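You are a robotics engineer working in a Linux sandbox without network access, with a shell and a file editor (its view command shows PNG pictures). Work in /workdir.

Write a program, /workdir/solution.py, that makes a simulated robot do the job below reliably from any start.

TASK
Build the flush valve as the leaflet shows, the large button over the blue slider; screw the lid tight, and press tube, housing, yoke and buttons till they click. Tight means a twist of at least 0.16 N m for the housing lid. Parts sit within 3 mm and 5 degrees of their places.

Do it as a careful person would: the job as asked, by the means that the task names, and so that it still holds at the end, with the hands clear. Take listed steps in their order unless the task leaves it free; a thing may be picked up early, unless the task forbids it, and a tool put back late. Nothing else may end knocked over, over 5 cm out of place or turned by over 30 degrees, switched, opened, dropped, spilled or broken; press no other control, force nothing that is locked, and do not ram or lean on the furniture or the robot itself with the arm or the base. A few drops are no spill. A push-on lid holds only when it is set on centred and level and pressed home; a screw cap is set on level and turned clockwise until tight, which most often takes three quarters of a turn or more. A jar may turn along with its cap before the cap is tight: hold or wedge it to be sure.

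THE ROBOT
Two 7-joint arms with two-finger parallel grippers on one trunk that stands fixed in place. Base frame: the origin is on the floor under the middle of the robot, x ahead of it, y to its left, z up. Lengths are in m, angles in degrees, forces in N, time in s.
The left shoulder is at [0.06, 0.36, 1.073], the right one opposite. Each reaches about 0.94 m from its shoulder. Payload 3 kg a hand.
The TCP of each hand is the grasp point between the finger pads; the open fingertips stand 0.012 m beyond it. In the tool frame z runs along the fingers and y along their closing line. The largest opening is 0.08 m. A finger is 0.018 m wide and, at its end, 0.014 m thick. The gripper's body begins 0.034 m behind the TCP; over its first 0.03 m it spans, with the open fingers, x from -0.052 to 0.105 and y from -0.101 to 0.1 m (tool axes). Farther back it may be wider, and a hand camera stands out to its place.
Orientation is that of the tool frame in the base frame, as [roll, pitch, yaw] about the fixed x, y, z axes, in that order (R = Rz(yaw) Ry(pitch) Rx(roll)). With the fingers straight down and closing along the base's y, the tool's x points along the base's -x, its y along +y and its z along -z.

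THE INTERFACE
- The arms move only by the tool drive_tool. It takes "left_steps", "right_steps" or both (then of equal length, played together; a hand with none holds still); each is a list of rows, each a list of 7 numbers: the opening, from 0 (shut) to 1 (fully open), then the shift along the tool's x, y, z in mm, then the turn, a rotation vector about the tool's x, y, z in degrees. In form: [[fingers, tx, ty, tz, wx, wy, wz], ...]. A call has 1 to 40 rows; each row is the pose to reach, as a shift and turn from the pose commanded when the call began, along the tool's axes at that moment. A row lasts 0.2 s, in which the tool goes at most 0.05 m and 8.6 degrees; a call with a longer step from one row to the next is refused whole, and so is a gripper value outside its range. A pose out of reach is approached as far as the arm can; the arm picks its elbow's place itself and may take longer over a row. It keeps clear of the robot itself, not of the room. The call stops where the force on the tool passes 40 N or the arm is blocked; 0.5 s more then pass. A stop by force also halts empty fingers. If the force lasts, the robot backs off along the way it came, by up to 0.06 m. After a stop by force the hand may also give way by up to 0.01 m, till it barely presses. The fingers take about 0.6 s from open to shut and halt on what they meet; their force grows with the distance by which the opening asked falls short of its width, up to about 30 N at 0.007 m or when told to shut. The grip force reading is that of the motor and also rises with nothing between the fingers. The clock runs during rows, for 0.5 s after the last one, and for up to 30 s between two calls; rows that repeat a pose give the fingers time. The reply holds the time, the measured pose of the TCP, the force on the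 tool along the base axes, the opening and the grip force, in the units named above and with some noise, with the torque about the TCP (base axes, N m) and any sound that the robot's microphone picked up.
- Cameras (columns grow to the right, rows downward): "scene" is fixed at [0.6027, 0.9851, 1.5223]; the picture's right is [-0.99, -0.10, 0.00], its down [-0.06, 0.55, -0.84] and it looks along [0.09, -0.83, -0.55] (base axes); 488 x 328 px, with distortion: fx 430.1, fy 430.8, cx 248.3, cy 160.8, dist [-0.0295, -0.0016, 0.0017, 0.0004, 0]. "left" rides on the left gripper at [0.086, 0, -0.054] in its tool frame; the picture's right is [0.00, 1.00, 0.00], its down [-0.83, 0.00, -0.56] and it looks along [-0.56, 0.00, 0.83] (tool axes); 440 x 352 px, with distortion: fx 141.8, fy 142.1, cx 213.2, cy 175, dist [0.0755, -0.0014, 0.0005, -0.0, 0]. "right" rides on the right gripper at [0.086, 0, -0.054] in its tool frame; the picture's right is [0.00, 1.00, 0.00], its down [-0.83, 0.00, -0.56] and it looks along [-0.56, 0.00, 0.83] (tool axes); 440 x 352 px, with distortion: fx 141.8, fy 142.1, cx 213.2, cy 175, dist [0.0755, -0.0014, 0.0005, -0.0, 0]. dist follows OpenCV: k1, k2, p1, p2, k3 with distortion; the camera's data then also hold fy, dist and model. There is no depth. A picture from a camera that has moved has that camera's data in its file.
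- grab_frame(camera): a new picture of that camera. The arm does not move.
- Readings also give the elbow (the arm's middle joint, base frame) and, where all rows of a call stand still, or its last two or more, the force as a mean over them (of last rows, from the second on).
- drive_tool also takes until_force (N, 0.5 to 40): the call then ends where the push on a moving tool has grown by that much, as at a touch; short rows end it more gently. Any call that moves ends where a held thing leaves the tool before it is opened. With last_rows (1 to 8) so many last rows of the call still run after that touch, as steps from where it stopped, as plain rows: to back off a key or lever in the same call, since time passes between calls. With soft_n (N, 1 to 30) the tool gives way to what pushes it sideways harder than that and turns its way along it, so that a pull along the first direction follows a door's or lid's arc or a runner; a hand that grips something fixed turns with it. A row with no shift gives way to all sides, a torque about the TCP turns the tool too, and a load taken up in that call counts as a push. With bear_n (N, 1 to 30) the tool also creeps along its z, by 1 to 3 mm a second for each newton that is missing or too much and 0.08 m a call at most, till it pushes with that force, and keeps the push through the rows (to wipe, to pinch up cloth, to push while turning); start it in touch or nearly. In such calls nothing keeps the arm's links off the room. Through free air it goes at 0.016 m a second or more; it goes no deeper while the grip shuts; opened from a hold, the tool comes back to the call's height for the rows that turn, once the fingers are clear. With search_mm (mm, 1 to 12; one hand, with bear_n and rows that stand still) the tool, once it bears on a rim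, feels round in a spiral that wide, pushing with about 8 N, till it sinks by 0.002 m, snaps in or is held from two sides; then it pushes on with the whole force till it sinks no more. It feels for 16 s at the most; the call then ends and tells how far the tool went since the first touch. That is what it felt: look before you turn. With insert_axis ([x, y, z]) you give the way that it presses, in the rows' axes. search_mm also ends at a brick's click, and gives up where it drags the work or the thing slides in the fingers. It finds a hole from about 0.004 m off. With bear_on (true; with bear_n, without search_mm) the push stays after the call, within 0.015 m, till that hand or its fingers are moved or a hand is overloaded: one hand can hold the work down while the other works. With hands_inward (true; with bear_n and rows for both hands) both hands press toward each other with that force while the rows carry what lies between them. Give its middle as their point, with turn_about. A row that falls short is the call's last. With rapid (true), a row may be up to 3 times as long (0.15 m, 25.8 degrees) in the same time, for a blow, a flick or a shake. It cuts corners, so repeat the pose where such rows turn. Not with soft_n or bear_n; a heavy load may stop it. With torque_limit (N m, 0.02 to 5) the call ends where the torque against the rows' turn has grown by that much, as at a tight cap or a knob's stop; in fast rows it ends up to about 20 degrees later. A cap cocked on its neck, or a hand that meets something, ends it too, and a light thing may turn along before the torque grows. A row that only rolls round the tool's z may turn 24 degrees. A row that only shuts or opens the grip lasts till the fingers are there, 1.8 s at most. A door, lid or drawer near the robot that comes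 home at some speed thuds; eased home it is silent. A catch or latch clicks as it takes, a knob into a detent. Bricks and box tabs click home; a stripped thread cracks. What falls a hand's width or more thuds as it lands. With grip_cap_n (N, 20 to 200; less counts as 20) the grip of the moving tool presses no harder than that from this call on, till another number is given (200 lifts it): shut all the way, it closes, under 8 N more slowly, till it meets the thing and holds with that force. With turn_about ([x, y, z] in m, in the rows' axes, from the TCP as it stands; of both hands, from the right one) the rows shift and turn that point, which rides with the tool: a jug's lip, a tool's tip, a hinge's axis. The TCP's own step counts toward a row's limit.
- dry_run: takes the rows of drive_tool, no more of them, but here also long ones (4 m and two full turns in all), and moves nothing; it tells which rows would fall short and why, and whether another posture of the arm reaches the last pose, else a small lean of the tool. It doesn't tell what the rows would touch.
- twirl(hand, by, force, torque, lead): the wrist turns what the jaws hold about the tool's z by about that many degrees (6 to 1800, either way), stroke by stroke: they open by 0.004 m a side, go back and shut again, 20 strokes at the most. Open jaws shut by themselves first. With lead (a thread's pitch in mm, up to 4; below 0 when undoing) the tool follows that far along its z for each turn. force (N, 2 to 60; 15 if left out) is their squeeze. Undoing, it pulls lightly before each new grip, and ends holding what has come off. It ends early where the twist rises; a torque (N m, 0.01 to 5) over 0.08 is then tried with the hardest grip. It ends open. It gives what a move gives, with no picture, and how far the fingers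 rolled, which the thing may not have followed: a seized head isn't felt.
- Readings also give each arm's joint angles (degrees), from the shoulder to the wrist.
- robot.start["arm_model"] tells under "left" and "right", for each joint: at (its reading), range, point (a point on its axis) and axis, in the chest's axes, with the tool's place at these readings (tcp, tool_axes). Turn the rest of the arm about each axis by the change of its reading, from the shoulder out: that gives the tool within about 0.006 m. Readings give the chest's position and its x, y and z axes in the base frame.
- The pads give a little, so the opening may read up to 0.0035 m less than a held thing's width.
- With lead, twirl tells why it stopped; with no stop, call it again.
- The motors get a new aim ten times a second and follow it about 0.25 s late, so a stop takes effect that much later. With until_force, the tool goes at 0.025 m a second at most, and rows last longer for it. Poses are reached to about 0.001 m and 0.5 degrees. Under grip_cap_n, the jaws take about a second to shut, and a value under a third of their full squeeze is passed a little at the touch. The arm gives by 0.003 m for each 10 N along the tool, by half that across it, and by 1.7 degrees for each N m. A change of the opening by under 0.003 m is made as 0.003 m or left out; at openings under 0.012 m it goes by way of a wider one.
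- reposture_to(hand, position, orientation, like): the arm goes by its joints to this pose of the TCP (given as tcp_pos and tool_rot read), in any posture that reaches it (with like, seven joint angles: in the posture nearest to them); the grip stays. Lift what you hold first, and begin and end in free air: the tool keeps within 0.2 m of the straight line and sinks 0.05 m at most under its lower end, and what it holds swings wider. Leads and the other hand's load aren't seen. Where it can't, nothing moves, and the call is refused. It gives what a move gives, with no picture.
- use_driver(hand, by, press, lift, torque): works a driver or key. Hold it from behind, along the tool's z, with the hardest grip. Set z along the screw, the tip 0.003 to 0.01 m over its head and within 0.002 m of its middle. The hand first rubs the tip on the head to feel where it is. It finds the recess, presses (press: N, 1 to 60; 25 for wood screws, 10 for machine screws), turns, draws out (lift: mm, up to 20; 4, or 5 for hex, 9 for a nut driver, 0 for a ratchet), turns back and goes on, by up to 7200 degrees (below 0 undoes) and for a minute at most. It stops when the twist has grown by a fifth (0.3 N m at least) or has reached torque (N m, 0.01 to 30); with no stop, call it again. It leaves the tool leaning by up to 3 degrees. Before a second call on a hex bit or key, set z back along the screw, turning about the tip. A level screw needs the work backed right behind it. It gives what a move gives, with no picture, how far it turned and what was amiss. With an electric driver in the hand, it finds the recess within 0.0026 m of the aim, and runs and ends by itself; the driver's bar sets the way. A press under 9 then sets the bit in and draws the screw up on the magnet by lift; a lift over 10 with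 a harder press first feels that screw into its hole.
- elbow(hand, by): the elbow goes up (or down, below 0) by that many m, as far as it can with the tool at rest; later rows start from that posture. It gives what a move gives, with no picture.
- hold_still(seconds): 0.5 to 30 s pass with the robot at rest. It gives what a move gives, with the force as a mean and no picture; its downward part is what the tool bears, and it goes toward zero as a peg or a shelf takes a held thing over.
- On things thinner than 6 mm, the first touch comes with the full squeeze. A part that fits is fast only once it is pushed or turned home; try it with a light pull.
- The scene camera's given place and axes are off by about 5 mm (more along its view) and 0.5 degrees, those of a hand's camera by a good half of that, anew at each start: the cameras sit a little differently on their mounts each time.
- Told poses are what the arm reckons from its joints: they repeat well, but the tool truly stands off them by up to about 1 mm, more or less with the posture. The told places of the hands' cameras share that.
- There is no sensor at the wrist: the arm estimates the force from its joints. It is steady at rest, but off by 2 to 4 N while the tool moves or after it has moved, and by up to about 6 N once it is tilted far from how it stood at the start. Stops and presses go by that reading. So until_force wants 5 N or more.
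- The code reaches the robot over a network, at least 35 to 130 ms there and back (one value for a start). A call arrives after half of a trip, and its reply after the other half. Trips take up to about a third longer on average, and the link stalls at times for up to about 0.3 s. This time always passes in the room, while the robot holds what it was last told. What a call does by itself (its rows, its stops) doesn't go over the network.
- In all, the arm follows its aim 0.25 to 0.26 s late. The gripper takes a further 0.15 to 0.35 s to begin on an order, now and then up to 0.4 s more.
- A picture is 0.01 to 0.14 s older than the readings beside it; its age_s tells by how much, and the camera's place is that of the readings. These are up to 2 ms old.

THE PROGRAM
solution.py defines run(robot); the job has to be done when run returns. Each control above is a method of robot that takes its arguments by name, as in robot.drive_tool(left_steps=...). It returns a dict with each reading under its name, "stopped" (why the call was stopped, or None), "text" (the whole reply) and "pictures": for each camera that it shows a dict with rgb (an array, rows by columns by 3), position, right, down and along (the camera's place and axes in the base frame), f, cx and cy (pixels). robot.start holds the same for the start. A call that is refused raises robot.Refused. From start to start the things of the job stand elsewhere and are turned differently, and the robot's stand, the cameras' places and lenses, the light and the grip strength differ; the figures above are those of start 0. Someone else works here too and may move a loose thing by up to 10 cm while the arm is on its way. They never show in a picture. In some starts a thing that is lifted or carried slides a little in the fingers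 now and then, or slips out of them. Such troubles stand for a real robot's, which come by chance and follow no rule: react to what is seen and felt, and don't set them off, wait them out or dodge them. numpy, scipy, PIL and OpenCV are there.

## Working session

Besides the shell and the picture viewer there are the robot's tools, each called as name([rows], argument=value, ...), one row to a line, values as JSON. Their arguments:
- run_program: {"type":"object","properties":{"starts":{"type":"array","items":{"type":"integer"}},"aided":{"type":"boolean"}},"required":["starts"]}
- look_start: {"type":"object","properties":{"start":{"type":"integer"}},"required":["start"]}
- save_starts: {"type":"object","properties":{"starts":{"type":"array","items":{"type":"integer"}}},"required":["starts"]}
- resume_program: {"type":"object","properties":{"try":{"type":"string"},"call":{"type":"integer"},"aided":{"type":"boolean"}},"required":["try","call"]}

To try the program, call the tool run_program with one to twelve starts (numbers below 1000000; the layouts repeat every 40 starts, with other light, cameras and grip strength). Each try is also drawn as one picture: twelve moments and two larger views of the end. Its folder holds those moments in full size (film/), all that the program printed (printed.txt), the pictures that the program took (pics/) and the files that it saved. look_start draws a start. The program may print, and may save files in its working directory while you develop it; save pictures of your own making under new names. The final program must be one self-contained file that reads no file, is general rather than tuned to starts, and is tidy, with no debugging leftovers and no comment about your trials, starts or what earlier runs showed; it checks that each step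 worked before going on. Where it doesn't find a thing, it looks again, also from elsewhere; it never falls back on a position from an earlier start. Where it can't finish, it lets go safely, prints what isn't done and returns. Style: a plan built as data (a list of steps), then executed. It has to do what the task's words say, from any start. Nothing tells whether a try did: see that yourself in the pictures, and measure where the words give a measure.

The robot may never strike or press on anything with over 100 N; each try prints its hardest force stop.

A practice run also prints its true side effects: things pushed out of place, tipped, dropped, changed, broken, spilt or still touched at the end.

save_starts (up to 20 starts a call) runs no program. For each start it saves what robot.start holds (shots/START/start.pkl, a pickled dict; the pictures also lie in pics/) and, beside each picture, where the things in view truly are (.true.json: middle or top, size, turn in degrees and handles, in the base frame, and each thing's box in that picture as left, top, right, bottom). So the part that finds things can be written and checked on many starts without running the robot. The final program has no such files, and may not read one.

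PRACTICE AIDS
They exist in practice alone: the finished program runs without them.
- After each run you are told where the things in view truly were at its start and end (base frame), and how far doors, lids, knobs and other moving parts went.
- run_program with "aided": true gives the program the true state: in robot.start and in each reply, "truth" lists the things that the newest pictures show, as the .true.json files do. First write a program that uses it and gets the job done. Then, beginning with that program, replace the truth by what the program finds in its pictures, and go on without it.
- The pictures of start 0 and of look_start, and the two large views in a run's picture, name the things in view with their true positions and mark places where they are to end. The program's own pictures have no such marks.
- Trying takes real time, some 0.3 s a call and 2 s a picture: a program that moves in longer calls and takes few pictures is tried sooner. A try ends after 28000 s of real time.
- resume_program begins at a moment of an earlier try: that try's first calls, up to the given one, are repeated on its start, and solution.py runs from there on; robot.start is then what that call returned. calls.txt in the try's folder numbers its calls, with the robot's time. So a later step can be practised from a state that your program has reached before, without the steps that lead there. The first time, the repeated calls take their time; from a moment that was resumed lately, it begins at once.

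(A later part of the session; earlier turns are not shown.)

```bash
cd /workdir; sed -n '/TIGHTEN/,$p' runs/021_start50/trace.txt | cut -c1-210 | head -150
```

```text
TIGHTEN  cpu64
STROKE  cpu64
   #176 t348 r n3  p[0.6866, -0.0573, 0.9103] F[2.8, -1.0, 0.0] Tz0.01 w0.0729 q7 -158  
   #177 t349 r n3  p[0.6868, -0.0577, 0.9102] F[1.1, -1.9, -0.4] Tz-0.11 w0.0729 q7 -163  
   #178 t351 r n6  p[0.6858, -0.058, 0.8797] F[1.2, -1.4, 1.1] Tz-0.11 w0.0729 q7 -162  
   #179 t353 r n1  p[0.6857, -0.0573, 0.8793] F[1.3, -2.4, 1.5] Tz-0.01 w0.057 q7 -162  
   #180 t355 r n3 {'bear_n': 22, 'bear_on': True} p[0.6869, -0.0567, 0.8792] F[-4.7, -2.4, 21.2] Tz0.08 w0.057 q7 -162  
   #181 t362 r n34 {'bear_on': True, 'bear_n': 22, 'torque_limit': 0.18} p[0.6891, -0.0568, 0.8758] F[5.1, -2.4, 22.0] Tz0.03 w0.057 q7 68  
   #182 t363 r n1  p[0.6861, -0.0573, 0.8626] F[1.4, -3.4, 1.1] Tz0.04 w0.0729 q7 67  
   #183 t365 r n4  p[0.6858, -0.0577, 0.8923] F[2.5, -0.9, -0.4] Tz-0.1 w0.0729 q7 68  
  fit41 v184x1 seat..lid at[0.6876, -0.0563, 0.8589] -129.7 moved[1.6, 0.9, 0.0][0.0, 0.0, -0.9] sup[0.76, 0.0, 0.48, 0.0, 0.61, 0.69] err[-1.4, -0.3, -0.7] yaw-149 tilt0
  best fit43 v184 lid at[0.6881, -0.0563, 0.74] -128.7 tilt0 scores[64, 64, 53, 51, 51, 52, 53, 56, 57, 57, 59, 58, 58, 56, 59, 59, 58]
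STROKE  cpu67
   #185 t370 r n3  p[0.6877, -0.0562, 0.9082] F[2.0, -2.6, -0.1] Tz-0.01 w0.0729 q7 69  
   #186 t373 r n14  p[0.6874, -0.0565, 0.908] F[0.6, -1.3, 0.0] Tz0.03 w0.0729 q7 -162  
   #187 t375 r n6  p[0.688, -0.0553, 0.878] F[1.6, -1.8, -0.7] Tz-0.05 w0.0729 q7 -162  
   #188 t377 r n1  p[0.688, -0.0555, 0.878] F[2.9, -1.8, -0.4] Tz-0.06 w0.057 q7 -162  
   #189 t378 r n3 {'bear_n': 22, 'bear_on': True} p[0.6891, -0.0549, 0.8778] F[-2.7, -3.1, 20.0] Tz-0.01 w0.057 q7 -162  
   #190 t386 r n34 {'bear_on': True, 'bear_n': 22, 'torque_limit': 0.18} p[0.6904, -0.0547, 0.8746] F[-0.1, -2.8, 21.2] Tz-0.09 w0.057 q7 68  
   #191 t388 r n1  p[0.6882, -0.0552, 0.8613] F[3.4, -1.4, -0.5] Tz-0.06 w0.0722 q7 68  
   #192 t390 r n4  p[0.6876, -0.0552, 0.8912] F[1.5, -0.9, 0.4] Tz0.01 w0.0722 q7 69  
  fit59 v193x1 seat..lid at[0.689, -0.0543, 0.8568] -130.5 moved[1.4, 2.0, 0.0][0.0, 0.0, -0.7] sup[0.73, 0.0, 0.47, 0.0, 0.67, 0.62] err[-1.0, -0.3, -0.8] yaw100 tilt0
  best fit60 v193 lid at[0.6895, -0.0543, 0.74] -129.5 tilt0 scores[65, 63, 50, 49, 49, 49, 51, 53, 53, 54, 55, 54, 52, 54, 51, 53, 53]
STROKE  cpu70
   #194 t394 r n3  p[0.6897, -0.0548, 0.9058] F[1.1, -2.0, -0.3] Tz-0.14 w0.0722 q7 69  
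   #195 t398 r n14  p[0.6891, -0.0544, 0.9056] F[0.1, -2.1, 0.5] Tz-0.01 w0.0722 q7 -162  
   #196 t400 r n5  p[0.6895, -0.0541, 0.876] F[0.4, -1.8, -1.0] Tz0.1 w0.0722 q7 -162  
   #197 t402 r n1  p[0.6895, -0.0542, 0.876] F[0.3, -1.8, -1.0] Tz0.1 w0.0573 q7 -162  
   #198 t403 r n3 {'bear_n': 22, 'bear_on': True} p[0.6904, -0.0536, 0.8758] F[-4.2, -4.2, 23.0] Tz-0.08 w0.057 q7 -161  
   #199 t410 r n34 {'bear_on': True, 'bear_n': 22, 'torque_limit': 0.18} p[0.6917, -0.053, 0.8748] F[0.8, -3.2, 3.8] Tz-0.04 w0.0573 q7 -58  stopped in row 15 (right hand): the torque grew by the amount asked; 
   #200 t411 r n1  p[0.6916, -0.0529, 0.8748] F[1.0, -2.9, 2.3] Tz-0.07 w0.0722 q7 -58  
   #201 t413 r n4  p[0.6921, -0.0526, 0.9043] F[2.0, -3.8, -0.1] Tz-0.01 w0.0722 q7 -58  
  fit77 v202x1 seat..lid at[0.6905, -0.0545, 0.8559] -129.2 moved[1.6, -0.3, 0.0][0.0, 0.0, 1.3] sup[0.76, 0.0, 0.42, 0.0, 0.75, 0.48] err[-1.5, -0.5, -0.7] yaw-146 tilt0
  best fit78 v202 lid at[0.6911, -0.0546, 0.74] -128.2 tilt0 scores[60, 50, 51, 46, 46, 42, 44, 45, 47, 49, 51, 50, 51, 52, 52, 53, 54]
STROKE  cpu72
   #203 t418 r n3  p[0.6904, -0.0547, 0.9053] F[1.8, -4.0, -0.1] Tz-0.1 w0.0722 q7 -58  
   #204 t419 r n3  p[0.6902, -0.0545, 0.9052] F[2.0, -0.4, -0.5] Tz-0.12 w0.0722 q7 -69  
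   #205 t421 r n6  p[0.6906, -0.0548, 0.8749] F[1.3, -0.7, 1.0] Tz-0.02 w0.0722 q7 -69  
   #206 t423 r n1  p[0.6908, -0.0548, 0.8751] F[1.3, -0.6, 1.5] Tz-0.03 w0.0562 q7 -69  
   #207 t424 r n3 {'bear_n': 30, 'bear_on': True} p[0.6921, -0.0539, 0.875] F[-2.2, -2.5, 25.2] Tz-0.08 w0.0562 q7 -69  
   #208 t428 r n15 {'bear_on': True, 'bear_n': 30} p[0.6928, -0.0532, 0.8741] F[-5.4, -4.0, 29.1] Tz-0.05 w0.0562 q7 -24  
   #209 t430 r n1  p[0.6908, -0.0552, 0.8554] F[1.5, -0.8, -0.7] Tz-0.05 w0.0725 q7 -23  
   #210 t431 r n4  p[0.6907, -0.0553, 0.8858] F[0.1, -0.1, -0.3] Tz-0.1 w0.0725 q7 -23  
  fit95 v211x1 seat..lid at[0.6921, -0.0534, 0.8555] -129.3 moved[1.6, 1.2, 0.0][0.0, 0.0, -0.0] sup[0.65, 0.0, 0.3, 0.0, 0.71, 0.51] err[-0.9, -1.4, -1.1] yaw-96 tilt0
  best fit96 v211 lid at[0.6926, -0.0534, 0.74] -128.3 tilt0 scores[56, 51, 50, 47, 48, 46, 44, 44, 43, 43, 42, 42, 45, 46, 49, 50, 51]
STROKE  cpu75
   #212 t436 r n3  p[0.6914, -0.0525, 0.9046] F[2.0, -1.5, -1.0] Tz0.0 w0.0725 q7 -23  
   #213 t438 r n9  p[0.6917, -0.053, 0.9046] F[2.7, -1.7, -0.7] Tz0.01 w0.0725 q7 -161  
   #214 t441 r n6  p[0.6921, -0.0534, 0.8742] F[2.2, -0.2, 0.6] Tz-0.03 w0.0725 q7 -161  
   #215 t443 r n1  p[0.6921, -0.0531, 0.8743] F[1.9, -0.2, 0.8] Tz-0.03 w0.057 q7 -161  
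   #216 t444 r n3 {'bear_n': 22, 'bear_on': True} p[0.693, -0.0525, 0.8743] F[-3.8, -3.0, 21.4] Tz0.02 w0.057 q7 -161  
   #217 t452 r n34 {'bear_on': True, 'bear_n': 22, 'torque_limit': 0.18} p[0.6955, -0.0529, 0.8712] F[5.5, -2.4, 22.9] Tz0.09 w0.057 q7 68  
   #218 t453 r n1  p[0.6919, -0.0532, 0.8572] F[2.5, 0.2, 0.1] Tz0.06 w0.0722 q7 69  
   #219 t455 r n4  p[0.6927, -0.0533, 0.8871] F[1.6, -2.7, 0.4] Tz0.0 w0.0722 q7 69  
  fit113 v220x1 seat..lid at[0.694, -0.0522, 0.8534] -130.1 moved[1.8, 1.1, 0.0][0.0, 0.0, -0.8] sup[0.75, 0.0, 0.19, 0.0, 0.7, 0.68] err[-1.0, -0.2, -1.2] yaw153 tilt0
  best fit114 v220 lid at[0.6945, -0.0522, 0.74] -129.0 tilt0 scores[63, 63, 52, 52, 51, 52, 55, 56, 58, 58, 59, 60, 57, 57, 57, 56, 57]
STROKE  cpu78
   #221 t460 r n3  p[0.694, -0.0526, 0.9031] F[1.7, -1.0, 0.7] Tz-0.01 w0.0722 q7 69  
   #222 t463 r n14  p[0.6938, -0.0522, 0.9028] F[3.3, 0.3, 0.2] Tz-0.1 w0.0722 q7 -161  
   #223 t465 r n6  p[0.6938, -0.0527, 0.8726] F[1.9, -0.8, 1.5] Tz-0.01 w0.0722 q7 -161  
   #224 t467 r n1  p[0.6938, -0.0525, 0.8726] F[2.5, -0.2, 0.8] Tz-0.03 w0.057 q7 -161  
   #225 t469 r n3 {'bear_n': 22, 'bear_on': True} p[0.6948, -0.0516, 0.8726] F[-2.3, -1.6, 20.9] Tz-0.02 w0.057 q7 -161  
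   #226 t476 r n34 {'bear_on': True, 'bear_n': 22, 'torque_limit': 0.18} p[0.6978, -0.051, 0.871] F[1.8, -2.0, 0.3] Tz-0.01 w0.0566 q7 -15  stopped in row 21 (right hand): the torque grew by the amount asked; t
   #227 t477 r n1  p[0.6977, -0.0509, 0.8709] F[1.9, -2.1, -0.8] Tz-0.01 w0.0725 q7 -15  
   #228 t479 r n4  p[0.6983, -0.051, 0.9007] F[0.5, -1.3, 1.3] Tz-0.09 w0.0725 q7 -14  
  fit131 v229x1 seat..lid at[0.6954, -0.0526, 0.8521] -130.7 moved[1.4, -0.4, 0.0][0.0, 0.0, -0.7] sup[0.78, 0.0, 0.34, 0.0, 0.71, 0.71] err[-1.6, -0.6, -0.5] yaw-48 tilt0
  best fit132 v229 lid at[0.6959, -0.0526, 0.74] -129.6 tilt0 scores[66, 62, 60, 58, 58, 57, 55, 53, 54, 54, 51, 52, 54, 54, 56, 59, 63]
STROKE  cpu80
   #230 t483 r n3  p[0.6949, -0.0521, 0.901] F[2.3, -2.4, 0.6] Tz0.1 w0.0725 q7 -14  
   #231 t485 r n5  p[0.6952, -0.0525, 0.9012] F[1.1, -1.2, 0.3] Tz0.04 w0.0725 q7 -68  
   #232 t487 r n6  p[0.6952, -0.0524, 0.8707] F[2.8, -3.4, 1.7] Tz-0.07 w0.0725 q7 -68  
   #233 t489 r n1  p[0.6954, -0.0524, 0.8708] F[3.1, -2.3, 0.6] Tz-0.05 w0.0573 q7 -68  
   #234 t490 r n3 {'bear_n': 30, 'bear_on': True} p[0.6963, -0.0519, 0.871] F[-3.5, -4.0, 25.7] Tz-0.06 w0.0573 q7 -69  
   #235 t494 r n15 {'bear_on': True, 'bear_n': 30} p[0.6988, -0.0506, 0.8625] F[0.1, -2.0, 29.1] Tz0.25 w0.0566 q7 -23  
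   #236 t495 r n1  p[0.6953, -0.0526, 0.8433] F[1.9, -1.3, 0.1] Tz-0.01 w0.0725 q7 -23  
   #237 t497 r n4  p[0.6952, -0.0529, 0.8731] F[1.7, -2.5, 1.1] Tz0.06 w0.0725 q7 -22  
  fit149 v238x1 seat..lid at[0.6988, -0.0507, 0.8517] -129.8 moved[3.4, 1.9, 0.0][0.0, 0.0, 0.9] sup[0.42, 0.0, 0.2, 0.0, 0.53, 0.6] err[-0.2, -0.7, -0.9] yaw-8 tilt0
  best fit153 v238 lid at[0.699, -0.0512, 0.74] -165.5 tilt0 scores[48, 49, 48, 56, 56, 49, 48, 44, 42, 42, 43, 47, 47, 47, 51, 52, 52]
INSPECT  cpu83
   #239 t505 r n19  p[0.6989, -0.0512, 0.9039] F[1.5, -1.4, 0.5] Tz0.09 w0.0725 q7 66  
   #241 t508 r n8  p[0.6988, -0.0507, 0.9043] F[2.5, -1.5, 0.7] Tz0.01 w0.0725 q7 -45  
   #243 t511 r n8  p[0.6992, -0.0512, 0.9038] F[0.8, -2.6, -1.1] Tz-0.09 w0.0725 q7 -156  
  fit167 v244x3 seat..lid at[0.6982, -0.0506, 0.8517] -166.8 moved[-0.4, 0.3, 0.0][0.0, 0.0, -0.3] sup[0.66, 0.0, 0.33, 0.0, 0.81, 0.65] err[-0.8, -0.6, -0.9] yaw-45 tilt0
  cam [2.0, -3.1, 0.5] [0.11, 0.19, 0.32]
TAKE post #1 right cost 1.2 lean 0 cpu84
   #245 t516 r n19  p[0.7375, -0.1875, 0.9082] F[1.4, -2.5, 0.5] Tz0.05 w0.0222 q7 -52  
   #246 t521 r n17  p[0.7769, -0.3241, 0.9072] F[2.3, -1.3, -0.2] Tz0.02 w0.0222 q7 53  
   #247 t523 r n7  p[0.7849, -0.3482, 0.9084] F[1.3, 0.1, 1.0] Tz-0.15 w0.0222 q7 73  
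  fit168 v248x1 stand..post #2 at[0.7891, -0.4006, 0.748] -85.1 moved[0.6, 1.3, 0.0][0.0, 0.0, -1.1] sup[0.57, 0.83, 0.92] err[-0.9, 0.4, -0.1] yaw-1 tilt0
   #249 t526 r n8  p[0.7838, -0.3467, 0.8528] F[3.5, -0.1, 0.4] Tz0.04 w0.0222 q7 73  
  fit169 v250x1 stand..post #2 at[0.7889, -0.401, 0.748] -85.0 moved[-0.3, -0.4, 0.0][0.0, 0.0, 0.1] sup[0.58, 0.91, 0.86] err[-1.1, -0.0, -0.1] yaw-1 tilt0
   #251 t528 r n3  p[0.7844, -0.3473, 0.8529] F[2.5, -0.5, 0.8] Tz-0.01 w0.0222 q7 73  
   #252 t530 r n9 {'until_force': 8} p[0.7844, -0.3475, 0.818] F[1.0, -1.1, 1.6] Tz-0.05 w0.0222 q7 72  
   #253 t532 r n1  p[0.7842, -0.3475, 0.8181] F[1.8, -1.4, 1.6] Tz-0.06 w0.0074 q7 72  
  fit170 v254x1 post #1 at[0.7845, -0.347, 0.7479] -85.1 moved[-0.1, 0.2, -0.1][-0.0, 0.0, 0.0] sup[0.83] err[0.3, -0.0, -0.2] yaw-0 tilt0
   #255 t535 r n6  p[0.7838, -0.3471, 0.8476] F[1.9, -1.9, 0.5] Tz0.01 w0.0074 q7 73  
INSERT post #1 cpu84
   #256 t540 r n23  p[0.7382, -0.0413, 0.8973] F[1.2, -2.3, 0.0] Tz-0.02 w0.0074 q7 7  
  fit171 v257x1 post #1 at[0.7373, -0.0418, 0.827] 13.4 moved[-0.3, -0.3, -0.1][-0.1, 0.0, 0.0] sup[0.6] err[-0.6, 0.3, -0.1] yaw-1 tilt0
  fit172 v257x1 seat..lid at[0.6985, -0.0506, 0.8517] -167.0 moved[0.2, -0.0, 0.0][0.0, 0.0, -0.2] sup[0.69, 0.0, 0.28, 0.0, 0.74, 0.68] err[-0.5, -0.6, -0.9] yaw-45 tilt0
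   #258 t542 r n3  p[0.7389, -0.0411, 0.8914] F[4.4, -0.5, 0.0] Tz-0.08 w0.0074 q7 8  
   #259 t545 r n10 {'until_force': 7} p[0.7391, -0.0409, 0.8741] F[1.3, -1.2, 2.7] Tz0.01 w0.0074 q7 8  
   #260 t546 r n1 {'until_force': 7} p[0.7393, -0.0409, 0.8741] F[0.7, -1.4, 4.7] Tz0.0 w0.0074 q7 8  
   #261 t548 r n1  p[0.7392, -0.0409, 0.8741] F[1.9, -0.9, -0.7] Tz0.0 w0.0144 q7 8  
   #262 t550 r n6  p[0.739, -0.041, 0.9052] F[1.9, -1.7, -0.4] Tz-0.05 w0.0144 q7 8  
   #263 t552 r n3  p[0.739, -0.0408, 0.9085] F[0.8, -1.7, -0.9] Tz0.03 w0.0144 q7 8  
VERIFY post #1 cpu85
   #264 t556 r n15  p[0.699, -0.0521, 0.9137] F[3.4, -1.3, -0.5] Tz-0.05 w0.0144 q7 66  
   #266 t559 r n8  p[0.6986, -0.051, 0.9138] F[2.0, -2.6, -0.4] Tz0.01 w0.0144 q7 -45  
   #268 t561 r n8  p[0.6983, -0.0512, 0.9137] F[1.7, -2.0, 0.0] Tz0.01 w0.0144 q7 -157  
  fit173 v269x3 seat..post #1 at[0.7381, -0.0416, 0.804] 12.5 moved[-0.0, 0.2, 0.0][0.0, 0.0, -0.7] sup[0.67, 0.0, 0.27, 0.0, 0.79, 0.68, 0.79] err[-0.9, -0.6, -0.1] yaw-1 tilt0
  fit174 v269x3 seat..lid at[0.6982, -0.0503, 0.8517] -166.8 moved[0.0, 0.1, 0.0][0.0, 0.0, 0.7] sup[0.68, 0.0, 0.28, 0.0, 0.79, 0.69] err[-0.8, -0.3, -0.9] yaw-45 tilt0
  fit174 v269x3 post #1 at[0.7377, -0.0415, 0.8027] 11.7 moved[-0.3, 0.0, -1.3][0.2, 0.2, -0.8] sup[0.85] err[-1.1, -0.6, -1.4] yaw-1 tilt0
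  cam [2.0, -3.2, 0.5] [0.08, 0.2, 0.32]
TAKE post #2 right cost 1.1 lean 0 cpu86
   #270 t568 r n19  p[0.7606, -0.2896, 0.9142] F[1.2, -2.5, 0.7] Tz0.06 w0.0215 q7 -61  
   #271 t572 r n12  p[0.7885, -0.4005, 0.9074] F[1.9, -1.5, 0.4] Tz0.02 w0.0215 q7 -15  
  fit175 v272x1 stand..post #2 at[0.7893, -0.402, 0.748] -84.4 moved[-0.2, -1.1, 0.0][0.0, 0.0, 0.6] sup[0.81, 0.86] err[-0.7, -1.0, -0.1] yaw-0 tilt0
   #273 t574 r n8  p[0.79, -0.4025, 0.8524] F[2.8, -1.3, -1.7] Tz-0.01 w0.0215 q7 -16  
  fit176 v274x1 stand..post #2 at[0.7893, -0.4019, 0.748] -84.6 moved[0.2, 0.2, 0.0][0.0, 0.0, -0.2] sup[0.86, 0.86] err[-0.7, -0.9, -0.1] yaw-1 tilt0
   #275 t576 r n3  p[0.7893, -0.4015, 0.8526] F[2.0, -1.1, 0.2] Tz-0.05 w0.0215 q7 -16  
   #276 t579 r n9 {'until_force': 8} p[0.7898, -0.4014, 0.8184] F[1.4, -0.1, 0.7] Tz-0.06 w0.0215 q7 -16  
   #277 t580 r n1  p[0.7898, -0.4013, 0.8184] F[1.4, -0.1, 0.6] Tz-0.06 w0.0074 q7 -16  
  fit177 v278x1 post #2 at[0.7889, -0.4016, 0.7479] -84.6 moved[-0.3, -0.3, -0.1][-0.0, -0.1, 0.0] sup[0.86] err[-1.0, -0.6, -0.2] yaw-1 tilt0
   #279 t583 r n6  p[0.7895, -0.4012, 0.8478] F[2.1, -0.3, -0.5] Tz-0.02 w0.0074 q7 -16  
INSERT post #2 cpu86
   #280 t587 r n19  p[0.6592, -0.0597, 0.8973] F[0.3, -0.5, -0.5] Tz0.02 w0.0074 q7 9  
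  fit178 v281x1 post #2 at[0.6583, -0.0602, 0.8269] -77.1 moved[-0.2, -0.4, 0.1][-0.3, -0.1, 0.0] sup[0.89] err[-1.6, -0.2, 2.8] yaw-0 tilt0
  fit179 v281x1 seat..post #1 at[0.7382, -0.0418, 0.804] 11.8 moved[0.5, -0.3, 0.0][0.0, 0.0, 0.1] sup[0.65, 0.0, 0.0, 0.0, 0.78, 0.87, 0.44] err[-0.8, -0.8, -0.1] yaw-1 tilt0
   #282 t589 r n3  p[0.6592, -0.0587, 0.8924] F[1.3, -0.7, -0.4] Tz-0.13 w0.0074 q7 9  
   #283 t591 r n5  p[0.6591, -0.0595, 0.8915] F[2.6, -0.2, 0.6] Tz0.0 w0.0074 q7 9  
   #284 t593 r n5  p[0.6594, -0.0591, 0.8925] F[1.3, -1.9, 0.6] Tz0.0 w0.0074 q7 9  
   #285 t595 r n11 {'until_force': 7} p[0.6591, -0.0589, 0.8903] F[1.8, -1.6, 0.3] Tz0.01 w0.0074 q7 9  stopped in row 5 (right hand): the force on the tool changed by as muc
   #286 t596 r n9 {'until_force': 7} p[0.6591, -0.0588, 0.8901] F[1.8, -2.2, 0.4] Tz0.12 w0.0074 q7 9  stopped in row 4 (right hand): the force on the tool changed by as muc
   #287 t601 r n6 {'bear_n': 8, 'search_mm': 3} p[0.6589, -0.0583, 0.8774] F[0.6, -1.1, 0.8] Tz0.0 w0.0074 q7 9 ['the right tool went since the first touch: [-0.0003, 0.0003, -0.0126]'] stopped in row 6 (right 
   #288 t602 r n3 {'until_force': 7} p[0.659, -0.0582, 0.8774] F[2.0, -1.4, 0.2] Tz0.01 w0.0074 q7 9  stopped in row 3 (right hand): the force on the tool changed by as muc
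   #289 t620 r n6 {'bear_n': 8, 'search_mm': 5} p[0.6548, -0.0551, 0.8769] F[3.5, -4.0, 8.1] Tz0.11 w0.0074 q7 10 ['the right tool went since the first touch: [-0.0044, 0.0034, -0.0003]'] 
   #290 t621 r n3 {'until_force': 7} p[0.6545, -0.0547, 0.877] F[5.1, -3.4, 2.4] Tz-0.07 w0.0074 q7 10  stopped in row 3 (right hand): the force on the tool changed by as muc
   #291 t623 r n4  p[0.653, -0.0539, 0.8967] F[1.1, -0.6, -0.7] Tz0.01 w0.0074 q7 10  
!!MISHAP the post #2 did not go in
INSERT post #2 cpu86
   #292 t626 r n9  p[0.6598, -0.0594, 0.8966] F[2.4, -1.4, 1.1] Tz0.0 w0.0074 q7 10  
  fit180 v293x1 post #2 at[0.659, -0.0599, 0.8263] -76.7 moved[-0.0, -0.0, 0.1][-0.1, -0.0, 0.0] sup[0.84] err[-1.9, -0.9, 3.2] yaw0 tilt1
  fit181 v293x1 seat..post #1 at[0.7344, -0.0399, 0.804] 9.0 moved[-3.8, 3.5, 0.0][0.0, 0.0, -2.7] sup[0.64, 0.0, 0.0, 0.0, 0.69, 0.77, 0.59] err[-0.6, 0.1, -0.1] yaw-1 tilt0
   #294 t628 r n3  p[0.6586, -0.0595, 0.8923] F[0.2, -1.6, 0.2] Tz0.0 w0.0074 q7 10  
   #295 t629 r n5  p[0.6589, -0.0588, 0.8915] F[1.1, -0.3, 1.1] Tz-0.11 w0.0074 q7 10  
   #296 t631 r n5  p[0.6594, -0.059, 0.8919] F[1.5, -0.4, -0.1] Tz-0.06 w0.0074 q7 10  
   #297 t633 r n5  p[0.6592, -0.0588, 0.8919] F[2.5, -1.3, 0.1] Tz-0.09 w0.0074 q7 10  
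   #298 t635 r n10 {'until_force': 7} p[0.6593, -0.0587, 0.891] F[2.5, -1.5, 0.6] Tz-0.08 w0.0074 q7 10  stopped in row 4 (right hand): the force on the tool changed by as muc
   #299 t652 r n6 {'bear_n': 8, 'search_mm': 3} p[0.6568, -0.0566, 0.8906] F[0.7, -3.8, 7.6] Tz-0.03 w0.0074 q7 12 ['the right tool went since the first touch: [-0.0028, 0.0021, -0.0003]'] 
```

```bash
cd /workdir; grep -n -A8 'INSERT lid cpu55' runs/021_start45/trace.txt | head -24 | cut -c1-250; python3 - <<'E'
import pickle
r=pickle.load(open('runs/021_start45/rec.pkl','rb'))
for i in (161,162,163):
    n,kw,rep=r['calls'][i]
    print(i+1,n,{k:(v if not k.endswith('steps') else [[round(x,1) for x in row] for row in v]) for k,v in kw.items()}); print(rep['text'][:1500])
E
tail -5 runs/021_start45/calls.txt; ls runs/021_start45/film
```

```text
188:INSERT lid cpu55
189-   #163 t324 r n17  p[0.7129, -0.0359, 0.9069] F[-0.5, 0.0, 1.0] Tz0.01 w0.0035 q7 -130 ['heard: thud'] stopped in row 13 (right hand): the held thing left the tool; the comm
190-!!MISHAP the right arm did not arrive (stopped in row 13 (right hand): the held thing left the tool; the commanded pose is now the measured one)
191:INSERT lid cpu55
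192-   #164 t326 r n7  p[0.7277, -0.0648, 0.8977] F[-0.9, -1.5, 2.5] Tz0.12 w0.0 q7 -131  
193-!!MISHAP the lid is not where it was
194-RELOCATE lid cpu55
195-   #166 t330 r n13  p[0.7277, -0.0642, 0.97] F[-2.3, 0.1, 1.2] Tz0.13 w0.0 q7 -172  
196-   #168 t332 r n7  p[0.7276, -0.064, 0.9696] F[-1.5, 1.1, 0.1] Tz0.03 w0.0 q7 -87  
197-   #170 t335 r n7  p[0.7269, -0.064, 0.9694] F[-0.6, -0.1, 1.1] Tz0.03 w0.0 q7 -2  
198-   #172 t338 r n7  p[0.7269, -0.0646, 0.9696] F[0.9, 0.7, 0.6] Tz0.07 w0.0 q7 83  
199-  fit37 v173x4 lid at[0.6514, 0.0056, 0.74] 0.0 moved[-2.0, 2.0, 0.0][0.0, 0.0, 0.0] sup[0.68] err[1.4, -0.4, -0.6] yaw43 tilt180
162 drive_tool {'right_steps': [[0.0, 0.1, 0.0, -7.5, -0.0, 0.0, -0.0], [0.0, 0.1, 0.0, -15.0, -0.0, 0.0, -0.0], [0.0, 0.2, 0.0, -22.5, -0.0, 0.0, -0.0], [0.0, 0.2, 0.1, -30.0, -0.0, 0.0, -0.0], [0.0, 0.2, 0.1, -30.0, 0.0, 0.0, 0.0], [0.0, 0.2, 0.1, -30.0, 0.0, 0.0, 0.0]]}
clock: 320.2
left_tcp_pos: [0.6306, 0.5996, 1.0013]
left_tool_rot: [-180.0, -0.1, 179.9]
left_wrist_force: [0.8, -0.4, 0.2]
left_mean force: [0.74, -0.42, 0.12]
left_wrist_torque: [-0.03, 0.14, 0.11]
left_grip_width: 0.0645
left_grip_force: 0.1
left_joint angles: [-32.2, 16.3, 10.1, 107.8, -3.5, 56.3, -20.6]
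left_elbow: [0.2089, 0.436, 1.3541]
right_tcp_pos: [0.6018, 0.2011, 0.7843]
right_tool_rot: [179.9, -0.4, 0.0]
right_wrist_force: [-1.5, 1.3, -0.1]
right_mean force: [-1.42, 0.91, -0.57]
right_wrist_torque: [-0.19, -0.12, 0.03]
right_grip_width: 0.0567
right_grip_force: 29.0
right_joint angles: [36.5, 67.5, 17.2, 55.6, -19.1, 59.0, -126.7]
right_elbow: [0.3039, -0.1488, 1.121]
right joints allow a turn about the tool's z of: [260.0, -90.0]
chest position: [0.0001, -0.0, 1.0731]
chest axes: [[1.0, 0.0, 0.0], [0.0, 1.0, 0.0], [0.0, 0.0, 1.0]]
163 drive_tool {'right_steps': [[0.0, 0.2, 0.1, -30.8, -0.0, 0.0, -0.0], [0.0, 0.4, 0.1, -61.6, -0.0, 0.0, -0.0], [0.0, 0.6, 0.2, -92.4, -0.0, 0.0, -0.0], [0.0, 0.9, 0.2, -123.2, -0.0, 0.0, -0.0], [0.0, 0.9, 0.2, -123.2, 0.0, 0.0, 0.0], [0.0, 16.5, 33.5, -123.0, -0.0, -0.1, 2.4], [0.0, 32.2, 66.7, -122.8, -0.0, -0.2, 4.9], [0.0, 47.9, 100.0, -122.7, -0.0, -0.3, 7.3], [0.0, 63.5, 133.2, -122.5, 0.0, -0.4, 9.8], [0.0, 79.2, 166.5, -122.3, 0.0, -0.4, 12.2], [0.0, 94.9, 199.7, -122.2, 0.0, -0.5, 14.7], [0.0, 110.5, 233.0, -122.0, 0.0, -0.6, 17.1], [0.0, 126.2, 266.2, -121.8, 0.1, -0.7, 19.5], [0.0, 126.2, 266.2, -121.8, 0.1, -0.7, 19.5], [0.0, 126.1, 266.2, -111.8, 0.1, -0.7, 19.5], [0.0, 126.1, 266.2, -111.8, 0.1, -0.7, 19.5], [0.0, 126.1, 266.2, -111.8, 0.1, -0.7, 19.5]]}
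clock: 323.8
left_tcp_pos: [0.6307, 0.5991, 1.0013]
left_tool_rot: [-180.0, -0.1, 179.9]
left_wrist_force: [-0.4, 0.2, 0.5]
left_wrist_torque: [-0.12, 0.12, 0.11]
left_grip_width: 0.0645
left_grip_force: 0.0
left_joint angles: [-32.1, 16.3, 10.1, 107.8, -3.5, 56.3, -20.6]
left_elbow: [0.2089, 0.436, 1.3541]
right_tcp_pos: [0.7129, -0.0359, 0.9069]
right_tool_rot: [-179.9, 0.4, -17.3]
right_wrist_force: [-0.5, 0.0, 1.0]
right_wrist_torque: [-0.11, -0.03, 0.01]
right_grip_width: 0.0035
right_grip_force: 0.1
right_joint angles: [15.2, 43.4, 14.9, 79.9, -11.5, 58.4, -130.4]
right_elbow: [0.32, -0.2671, 1.248]
right joints allow a turn about the tool's z of: [270.0, -90.0]
chest position: [0.0, -0.0001, 1.0731]
chest axes: [[1.0, -0.0001, 0.0001], [0.0001, 1.0, 0.0001], [-0.0001, -0.0001, 1.0]]
heard: thud
stopped in row 13 (right hand): the held thing left the tool; the commanded pose is now the measured one
164 drive_tool {'right_steps': [[0.0, 0.0, 0.0, 0.0, 0.0, 0.0, 0.0], [0.0, 0.0, 0.0, 0.0, 0.0, 0.0, 0.0], [0.0, 22.2, 23.5, -0.2, -0.1, 0.1, 2.2], [0.0, 22.2, 23.5, -0.2, -0.1, 0.1, 2.2], [0.0, 22.3, 23.5, 9.2, -0.1, 0.1, 2.2], [0.0, 22.3, 23.5, 9.2, -0.1, 0.1, 2.2], [0.0, 22.3, 23.5, 9.2, -0.1, 0.1, 2.2]]}
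clock: 326.0
left_tcp_pos: [0.6305, 0.5996, 1.0011]
left_tool_rot: [-180.0, -0.1, 179.9]
left_wrist_force: [-0.5, 0.2, 0.7]
left_mean force: [-0.43, 0.26, 0.66]
left_wrist_torque: [-0.11, 0.03, 0.17]
left_grip_width: 0.0645
left_grip_force: 0.1
left_joint angles: [-32.1, 16.3, 10.1, 107.9, -3.5, 56.3, -20.6]
left_elbow: [0.2089, 0.436, 1.3541]
right_tcp_pos: [0.7277, -0.0648, 0.8977]
right_tool_rot: [180.0, 0.3, -19.5]
right_wrist_force: [-0.9, -1.5, 2.5]
right_mean force: [-0.86, -1.35, 2.48]
right_wrist_torque: [0.14, -0.07, 0.12]
right_grip_width: 0.0
right_grip_force: 22.1
right_joint angles: [13.2, 44.2, 14.2, 79.9, -11.3, 57.6, -130.9]
right_elbow: [0.3259, -0.277, 1.2441]
right joints allow a turn about the tool's z of: [270.0, -90.0]
chest position: [0.0001, -0.0, 1.0731]
chest axes: [[1.0, 0.0, 0.0], [0.0, 1.0, 0.0], [0.0, 0.0, 1.0]]
236 543.3 s drive_tool
237 545.1 s drive_tool
238 546.9 s drive_tool
239 548.2 s drive_tool
240 554.6 s drive_tool
00_0s.png
01_29s.png
02_53s.png
03_79s.png
04_107s.png
05_138s.png
06_172s.png
07_222s.png
08_280s.png
09_353s.png
10_461s.png
11_555s.png
```

```bash
cd /workdir; sed -n '/#299 t652/,$p' runs/021_start50/trace.txt | cut -c1-230; python3 - <<'E'
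import json,glob
ys=[]
for s in range(40):
    f=glob.glob(f'shots/{s}/**/*scene*.true.json',recursive=True)[0]
    t=json.load(open(f))
    t=t if isinstance(t,list) else t.get('things',t)
    d={x['name']:x for x in t}
    ys.append((s,d['valve seat']['yaw'],d.get('valve housing',{}).get('yaw')))
print(ys)
print(t[0])
E
```

```text
   #299 t652 r n6 {'bear_n': 8, 'search_mm': 3} p[0.6568, -0.0566, 0.8906] F[0.7, -3.8, 7.6] Tz-0.03 w0.0074 q7 12 ['the right tool went since the first touch: [-0.0028, 0.0021, -0.0003]'] 
   #300 t654 r n10 {'until_force': 7} p[0.6567, -0.0569, 0.8907] F[1.5, -0.3, 1.7] Tz-0.01 w0.0074 q7 11  stopped in row 3 (right hand): the force on the tool changed by as muc
   #301 t671 r n6 {'bear_n': 8, 'search_mm': 5} p[0.6592, -0.0611, 0.8908] F[3.8, -0.3, 7.2] Tz0.05 w0.0074 q7 10 ['the right tool went since the first touch: [0.0027, -0.0053, -0.0001]'] 
   #302 t673 r n10 {'until_force': 7} p[0.6589, -0.0616, 0.8908] F[3.4, -1.6, 1.6] Tz0.08 w0.0074 q7 11  stopped in row 4 (right hand): the force on the tool changed by as muc
   #303 t674 r n3  p[0.6579, -0.062, 0.896] F[1.5, -0.4, -0.5] Tz-0.01 w0.0074 q7 11  
!!MISHAP the post #2 did not go in
INSERT post #2 cpu87
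   #304 t677 r n9  p[0.6588, -0.0595, 0.8968] F[1.7, -1.1, 0.0] Tz0.07 w0.0074 q7 11  
  fit182 v305x1 post #2 at[0.6583, -0.0601, 0.8266] -76.6 moved[-0.1, -0.2, 0.1][-0.2, -0.0, 0.0] sup[0.83] err[-1.7, -1.1, 2.5] yaw0 tilt1
  fit183 v305x1 seat..post #1 at[0.7352, -0.05, 0.804] 3.6 moved[-3.4, -2.9, 0.0][0.0, 0.0, -8.1] sup[0.68, 0.0, 0.0, 0.0, 0.69, 0.7, 0.47] err[-0.8, -1.0, -0.1] yaw-1 tilt0
   #306 t679 r n3  p[0.6587, -0.0596, 0.8925] F[0.9, -2.4, 0.6] Tz-0.03 w0.0074 q7 11  
   #307 t681 r n5  p[0.6597, -0.0582, 0.8912] F[1.5, -2.2, -1.2] Tz-0.03 w0.0074 q7 11  
   #308 t682 r n5  p[0.6587, -0.0594, 0.8922] F[3.2, -1.2, -0.8] Tz-0.01 w0.0074 q7 11  
   #309 t684 r n5  p[0.6594, -0.059, 0.8916] F[2.0, 0.0, 0.3] Tz0.0 w0.0074 q7 10  
   #310 t686 r n10 {'until_force': 7} p[0.6594, -0.059, 0.8908] F[2.2, 0.3, -1.9] Tz-0.07 w0.0074 q7 11  stopped in row 4 (right hand): the force on the tool changed by as muc
   #311 t703 r n6 {'bear_n': 8, 'search_mm': 3} p[0.6586, -0.0555, 0.8903] F[-0.8, -5.4, 10.6] Tz-0.03 w0.0074 q7 10 ['the right tool went since the first touch: [-0.0008, 0.0033, -0.0003]'] 
   #312 t705 r n10 {'until_force': 7} p[0.6589, -0.0553, 0.8904] F[2.7, 0.8, 0.3] Tz-0.03 w0.0074 q7 11  stopped in row 5 (right hand): the force on the tool changed by as muc
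   #313 t722 r n6 {'bear_n': 8, 'search_mm': 5} p[0.6612, -0.0603, 0.8903] F[3.0, 2.0, 8.6] Tz-0.01 w0.0074 q7 11 ['the right tool went since the first touch: [0.0025, -0.0049, 0.0]'] 
   #314 t724 r n10 {'until_force': 7} p[0.6614, -0.0611, 0.8901] F[3.7, -1.1, 1.6] Tz-0.16 w0.0074 q7 11  stopped in row 4 (right hand): the force on the tool changed by as muc
   #315 t726 r n3  p[0.6599, -0.0614, 0.897] F[2.1, -1.4, -1.3] Tz-0.04 w0.0074 q7 11  
!!MISHAP the post #2 did not go in
INSERT post #2 cpu87
   #316 t728 r n9  p[0.6594, -0.0586, 0.8959] F[1.5, -0.9, -0.6] Tz0.04 w0.0074 q7 12  
  fit184 v317x1 post #2 at[0.659, -0.0589, 0.8257] -77.1 moved[0.1, 0.0, -0.0][0.0, 0.0, 0.0] sup[0.88] err[-1.0, -1.0, 1.6] yaw-0 tilt1
  fit185 v317x1 seat..post #1 at[0.7366, -0.0429, 0.804] 12.1 moved[-1.0, -1.6, 0.0][0.0, 0.0, 0.3] sup[0.66, 0.0, 0.0, 0.0, 0.55, 0.84, 0.12] err[-1.4, 6.1, -0.1] yaw9 tilt0
   #318 t730 r n3  p[0.6588, -0.0594, 0.8922] F[1.4, -0.7, 0.5] Tz-0.06 w0.0074 q7 12  
   #319 t732 r n5  p[0.6585, -0.0589, 0.8917] F[1.3, -0.9, 1.4] Tz0.0 w0.0074 q7 12  
   #320 t734 r n5  p[0.6595, -0.0586, 0.8918] F[2.5, -0.5, 1.1] Tz-0.06 w0.0074 q7 12  
   #321 t736 r n5  p[0.6588, -0.0596, 0.892] F[1.8, -1.0, 0.7] Tz0.1 w0.0074 q7 12  
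   #322 t738 r n10 {'until_force': 7} p[0.6591, -0.0593, 0.8902] F[2.2, -2.3, -0.7] Tz-0.07 w0.0074 q7 12  stopped in row 5 (right hand): the force on the tool changed by as muc
   #323 t739 r n9 {'until_force': 7} p[0.659, -0.0592, 0.8902] F[2.6, -1.3, -0.4] Tz-0.04 w0.0074 q7 12  stopped in row 3 (right hand): the force on the tool changed by as muc
   #324 t756 r n6 {'bear_n': 8, 'search_mm': 3} p[0.6569, -0.058, 0.8897] F[-0.4, -4.8, 9.5] Tz0.06 w0.0074 q7 13 ['the right tool went since the first touch: [-0.0024, 0.0011, -0.0003]'] 
   #325 t758 r n9 {'until_force': 7} p[0.6567, -0.0577, 0.8898] F[2.2, -1.7, 2.2] Tz0.03 w0.0074 q7 13  stopped in row 4 (right hand): the force on the tool changed by as muc
   #326 t775 r n6 {'bear_n': 8, 'search_mm': 5} p[0.6522, -0.0598, 0.8899] F[4.4, -1.3, 8.8] Tz-0.03 w0.0074 q7 13 ['the right tool went since the first touch: [-0.0045, -0.0028, 0.0002]'] 
   #327 t777 r n9 {'until_force': 7} p[0.6517, -0.0599, 0.8895] F[1.5, -2.0, 1.8] Tz0.0 w0.0074 q7 13  stopped in row 4 (right hand): the force on the tool changed by as muc
   #328 t779 r n3  p[0.6503, -0.0595, 0.897] F[1.4, -1.7, 1.4] Tz-0.09 w0.0074 q7 13  
!!MISHAP the post #2 did not go in
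INSERT post #2 cpu87
   #329 t781 r n9  p[0.6594, -0.0583, 0.8968] F[1.7, -0.6, 0.1] Tz-0.04 w0.0074 q7 12  
  fit186 v330x1 post #2 at[0.6586, -0.059, 0.8265] -76.6 moved[-0.4, -0.2, -0.1][-0.1, -0.1, 0.0] sup[0.82] err[-1.3, 0.0, 0.4] yaw0 tilt1
  fit187 v330x1 seat..post #1 at[0.7315, -0.0435, 0.804] 13.0 moved[-6.0, -2.8, 0.0][0.0, 0.0, 1.2] sup[0.58, 0.0, 0.0, 0.0, 0.57, 0.7, 0.0] err[-1.5, 9.5, -0.1] yaw14 tilt0
   #331 t783 r n3  p[0.6589, -0.0591, 0.8914] F[1.7, -0.7, 0.9] Tz-0.02 w0.0074 q7 13  
   #332 t785 r n10 {'until_force': 7} p[0.6593, -0.059, 0.8892] F[2.1, -0.8, 0.9] Tz0.05 w0.0074 q7 13  stopped in row 5 (right hand): the force on the tool changed by as muc
   #333 t787 r n9 {'until_force': 7} p[0.659, -0.0589, 0.8892] F[2.0, -1.3, -0.1] Tz0.03 w0.0074 q7 13  stopped in row 3 (right hand): the force on the tool changed by as muc
   #334 t804 r n6 {'bear_n': 8, 'search_mm': 3} p[0.657, -0.0603, 0.8891] F[4.4, -2.8, 9.6] Tz-0.09 w0.0074 q7 12 ['the right tool went since the first touch: [-0.0018, -0.001, -0.0002]'] 
   #335 t806 r n9 {'until_force': 7} p[0.6563, -0.0592, 0.8893] F[1.9, -3.1, 3.5] Tz-0.03 w0.0074 q7 13  stopped in row 4 (right hand): the force on the tool changed by as muc
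   #336 t823 r n6 {'bear_n': 8, 'search_mm': 5} p[0.6591, -0.064, 0.8888] F[2.3, 2.8, 8.7] Tz-0.04 w0.0074 q7 12 ['the right tool went since the first touch: [0.0033, -0.0049, -0.0003]'] 
   #337 t825 r n9 {'until_force': 7} p[0.6591, -0.0643, 0.8888] F[1.9, -0.3, 2.2] Tz-0.05 w0.0074 q7 12  stopped in row 4 (right hand): the force on the tool changed by as muc
   #338 t826 r n3  p[0.658, -0.0647, 0.8965] F[1.1, -1.8, 0.3] Tz0.13 w0.0074 q7 13  
!!MISHAP the post #2 did not go in
FINISH  cpu88
PUT_AWAY  cpu88
SET_DOWN   cpu88
   #339 t830 r n14  p[0.5407, -0.1301, 0.8303] F[1.6, -1.4, -0.7] Tz-0.06 w0.0074 q7 10  
  fit188 v340x1 post #2 at[0.5403, -0.1304, 0.7599] -74.7 moved[0.4, 0.2, -0.1][0.2, 0.0, -0.0] sup[0.88] err[-1.7, -0.6, -0.2] yaw0 tilt1
   #341 t833 r n11 {'until_force': 6} p[0.5407, -0.13, 0.8108] F[0.9, -0.6, 0.2] Tz-0.05 w0.0074 q7 10  stopped in row 11 (right hand): the force on the tool changed by as mu
   #342 t835 r n2 {'until_force': 6} p[0.541, -0.1299, 0.8107] F[0.3, -1.1, 3.8] Tz-0.08 w0.0074 q7 10  
   #343 t836 r n1  p[0.5409, -0.1299, 0.8107] F[1.0, -0.6, -0.1] Tz-0.04 w0.0144 q7 10  
   #344 t838 r n6  p[0.5409, -0.1295, 0.8422] F[1.9, -1.5, 1.4] Tz-0.07 w0.0144 q7 10  
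   #345 t844 r n21  p[0.6288, -0.6009, 1.0004] F[2.7, -1.1, 0.5] Tz-0.01 w0.0144 q7 -27  
[(0, -54.0, -115.0), (1, -62.0, -81.0), (2, -89.0, -89.0), (3, -68.0, -96.0), (4, -82.0, -99.0), (5, -110.0, -72.0), (6, -119.0, -91.0), (7, -105.0, -66.0), (8, -76.0, -65.0), (9, -104.0, -74.0), (10, -127.0, -69.0), (11, -90.0, -109.0), (12, -58.0, -118.0), (13, -91.0, -82.0), (14, -95.0, -62.0), (15, -104.0, -69.0), (16, -65.0, -71.0), (17, -67.0, -83.0), (18, -117.0, -94.0), (19, -121.0, -81.0), (20, -64.0, -103.0), (21, -98.0, -63.0), (22, -65.0, -71.0), (23, -98.0, -90.0), (24, -93.0, -68.0), (25, -81.0, -100.0), (26, -102.0, -64.0), (27, -96.0, -116.0), (28, -79.0, -59.0), (29, -94.0, -114.0), (30, -83.0, -93.0), (31, -81.0, -56.0), (32, -100.0, -42.0), (33, -118.0, -62.0), (34, -109.0, -70.0), (35, -96.0, -107.0), (36, -83.0, -97.0), (37, -115.0, -64.0), (38, -98.0, -93.0), (39, -91.0, -81.0)]
{'name': 'valve seat', 'centre': [0.679, -0.106, 0.761], 'size': [0.088, 0.088, 0.043], 'yaw': -91.0, 'tilt': 0, 'foot_top_z': [0.74, 0.783], 'box': [232, 168, 262, 196]}
```

```bash
cd /workdir; cat dev.py; cat tools.py | head -60; ls runs/021_start46/pics | head; cat runs/021_start46/pics/002_left.json | head -c 900; ls shots/0 shots/0/pics; du -sh runs; df -h /workdir | tail -1
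```

```text
import glob, json, pickle, os
from PIL import Image
for _f in sorted(glob.glob('/workdir/src/[a-z]_*.py')):
    exec(compile(open(_f).read(),_f,'exec'))
from tools import tile, L, virt, project
def truth_scene(trs):
    """truth lists -> {name: [poses]}"""
    names={'valve seat':'seat','valve seal':'seal','ring float':'float','guide post':'post','level slider':'slider','lift tube':'tube','valve housing':'housing','housing lid':'lid','button yoke':'yoke','large push button':'large button','small push button':'small button','post stand':'stand','valve leaflet':'leaflet'}
    out={}
    for tr in trs:
        for t in tr or []:
            n=names[t['name']]; c=t['centre']; z=t['foot_top_z'][0]
            P=standing(c[0],c[1],t['yaw'],z); l=out.setdefault(n,[])
            for k,q in enumerate(l):
                if np.linalg.norm(q[:2,3]-P[:2,3])<0.015 or n not in('post','slider'): l[k]=P; break
            else: l.append(P)
    return out
def rpy(r): return Rotation.from_euler('xyz',r,degrees=True).as_matrix()
def load_survey(run):
    d=L(f'/workdir/runs/{run}/survey.pkl'); cams={'left':Camera(),'right':Camera()}
    views=[View(v['pic'],cams[v['hand']],frame(v['tcp'],rpy(v['rot'])),0.08) for v in d['views']]
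    for v in views: v.camera.tables.append(v.table_colour())
    T=truth_scene(d['truth'])
    def blueness(P):
        c=[]
        for v in views:
            u=v.project(apply(P,np.array([[0,0.009,0.024],[0,-0.009,0.024]])))
            if v.inside(u).all() and u[:,1].max()<215: q=v.sample(v.rgb,u[None])[0].mean(0); c.append(q[2]/q[1])
        return np.median(c)
    s=sorted(T.pop('slider'),key=blueness); T['green slider']=[s[0]]; T['blue slider']=[s[1]]
    return views,T
def load_pkl(f,cam,hand=None):
    d=L(f'/workdir/runs/{f}.pkl'); p=np.array(d['pic']['position'])
    if hand is None: hand=min(('left','right'),key=lambda h:np.linalg.norm(p-d['last'][h+'_tcp_pos']))
    l=d['last']; v=View(d['pic'],cam,frame(l[hand+'_tcp_pos'],rpy(l[hand+'_tool_rot'])),l[hand+'_grip_width']); v.truth=truth_scene([d.get('truth')]); v.which=hand
    return v
def overlay(view,bodies,c,half,n=480,gain=1.3,others=(),reach=1.5,raw=None):
    s=6; im=cv2.resize(np.clip(view.rgb*gain,0,255).astype(np.uint8),None,fx=s,fy=s,interpolation=cv2.INTER_CUBIC)
    scene=[i for b in bodies for i in b.scene()]+list(others)
    for b in bodies:
        for solids,pose in b.scene():
            e=visible_edges(view,solids,pose,scene+[view.hand])
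            if e is None or not len(e[0]): continue
            off,clear=seek_edges(view,e[0],e[1],e[2],reach)
            for u,nn,o,cl,ch in zip(view.project(e[0]),e[1],off,clear,e[2]):
                col=(255,0,0) if cl<0.2 else (0,255,0) if ch.any() else (0,200,255)
                q=lambda u:(int((u[0]+.5)*s*4-2),int((u[1]+.5)*s*4-2))
                if cl>=0.2: cv2.line(im,q(u),q(u+nn*o),(255,0,255),1,cv2.LINE_AA,2)
                cv2.circle(im,q(u),4,col,-1,cv2.LINE_AA,2)
    P=view.pose
    return virt(dict(rgb=im,position=P[:3,3],right=P[:3,0],down=P[:3,1],along=P[:3,2],dist=view.dist,f=view.focus[0]*s,fy=view.focus[1]*s,cx=(view.middle[0]+.5)*s-.5,cy=(view.middle[1]+.5)*s-.5),c,half,n)
def camerr(c): return np.round(np.r_[c.error[:3,3]*1000,turn_of(c.error)],2)
import numpy as np, cv2, json, pickle, sys
from PIL import Image
def up(path,out,box=None,s=4):
    im=Image.open(path).convert('RGB')
    if box: im=im.crop(box)
    im=im.resize((int(im.width*s),int(im.height*s)),Image.LANCZOS); im.save(out)
def sheet(paths,out,cols=3,s=1,box=None):
    ims=[Image.open(p).convert('RGB') for p in paths]
    if box: ims=[i.crop(box) for i in ims]
    ims=[i.resize((int(i.width*s),int(i.height*s)),Image.LANCZOS) for i in ims]
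    w=max(i.width for i in ims);h=max(i.height for i in ims)
    r=(len(ims)+cols-1)//cols
    S=Image.new('RGB',(w*cols,h*r))
    for k,i in enumerate(ims): S.paste(i,((k%cols)*w,(k//cols)*h))
    S.save(out)
def project(pic,P):
    P=np.asarray(P,float); d=P-np.asarray(pic['position'])
    z=d@np.asarray(pic['along']); x=d@np.asarray(pic['right'])/z; y=d@np.asarray(pic['down'])/z
    k1,k2,p1,p2,k3=pic['dist']; r2=x*x+y*y; g=1+k1*r2+k2*r2*r2+k3*r2**3
    xd=x*g+2*p1*x*y+p2*(r2+2*x*x); yd=y*g+p1*(r2+2*y*y)+2*p2*x*y
    return np.stack([pic['f']*xd+pic['cx'],pic['fy']*yd+pic['cy']],-1)
def ortho(pic,c,yaw,half,z,ppm=8000,grid=True,gain=1.0):
    n=int(2*half*ppm); u=(np.arange(n)-(n-1)/2)/ppm
    U,V=np.meshgrid(u,-u); a=np.radians(yaw)
    P=np.stack([c[0]+U*np.cos(a)-V*np.sin(a),c[1]+U*np.sin(a)+V*np.cos(a),np.full_like(U,z)],-1)
    uv=project(pic,P).astype(np.float32)
    im=cv2.remap(pic['rgb'],uv[...,0],uv[...,1],cv2.INTER_CUBIC)
    im=np.clip(im*gain,0,255).astype(np.uint8)
    if grid:
        for k in range(-int(half*100),int(half*100)+1):
            for j in range(-int(half*100),int(half*100)+1):
                cv2.circle(im,(int(round((n-1)/2+k*0.01*ppm)),int(round((n-1)/2-j*0.01*ppm))),2 if (k or j) else 4,(255,0,255),-1)
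    return im
def virt(pic,c,half,n=600,gain=1.0,up=(0,0,1)):
    o=np.asarray(pic['position']); a=np.asarray(c)-o; d=np.linalg.norm(a); a/=d
    up=np.array(up,float)
    if abs(a@up)>0.97: up=-np.asarray(pic['down'])
    r=np.cross(a,up); r/=np.linalg.norm(r); dn=np.cross(a,r)
    u=np.linspace(-half,half,n); U,V=np.meshgrid(u,u)
    P=np.asarray(c)+U[...,None]*r+V[...,None]*dn
    uv=project(pic,P).astype(np.float32)
    im=cv2.remap(pic['rgb'],uv[...,0],uv[...,1],cv2.INTER_CUBIC)
    return np.clip(im*gain,0,255).astype(np.uint8)
def tile(ims,out,cols=3,labels=None):
    h=max(i.shape[0] for i in ims); w=max(i.shape[1] for i in ims); r=(len(ims)+cols-1)//cols
    S=np.zeros((h*r,w*cols,3),np.uint8)
    for k,i in enumerate(ims):
        i=np.ascontiguousarray(i)
        if labels: i=cv2.putText(i.copy(),str(labels[k]),(4,16),0,0.55,(255,255,0),1,cv2.LINE_AA)
        S[(k//cols)*h:(k//cols)*h+i.shape[0],(k%cols)*w:(k%cols)*w+i.shape[1]]=i
    Image.fromarray(S).save(out)
def L(p): return pickle.load(open(p,'rb'))
000_left.json
000_left.png
000_right.json
000_right.png
000_scene.json
000_scene.png
004_left.json
004_left.png
006_left.json
006_left.png
shots/0:
pics
start.pkl

shots/0/pics:
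000_left.json
000_left.png
000_left.true.json
000_right.json
000_right.png
000_right.true.json
000_scene.json
000_scene.png
000_scene.true.json
478M	runs
/dev/vda        252G  1.9G   80G   3% /cat: runs/021_start46/pics/002_left.json: No such file or directory
```

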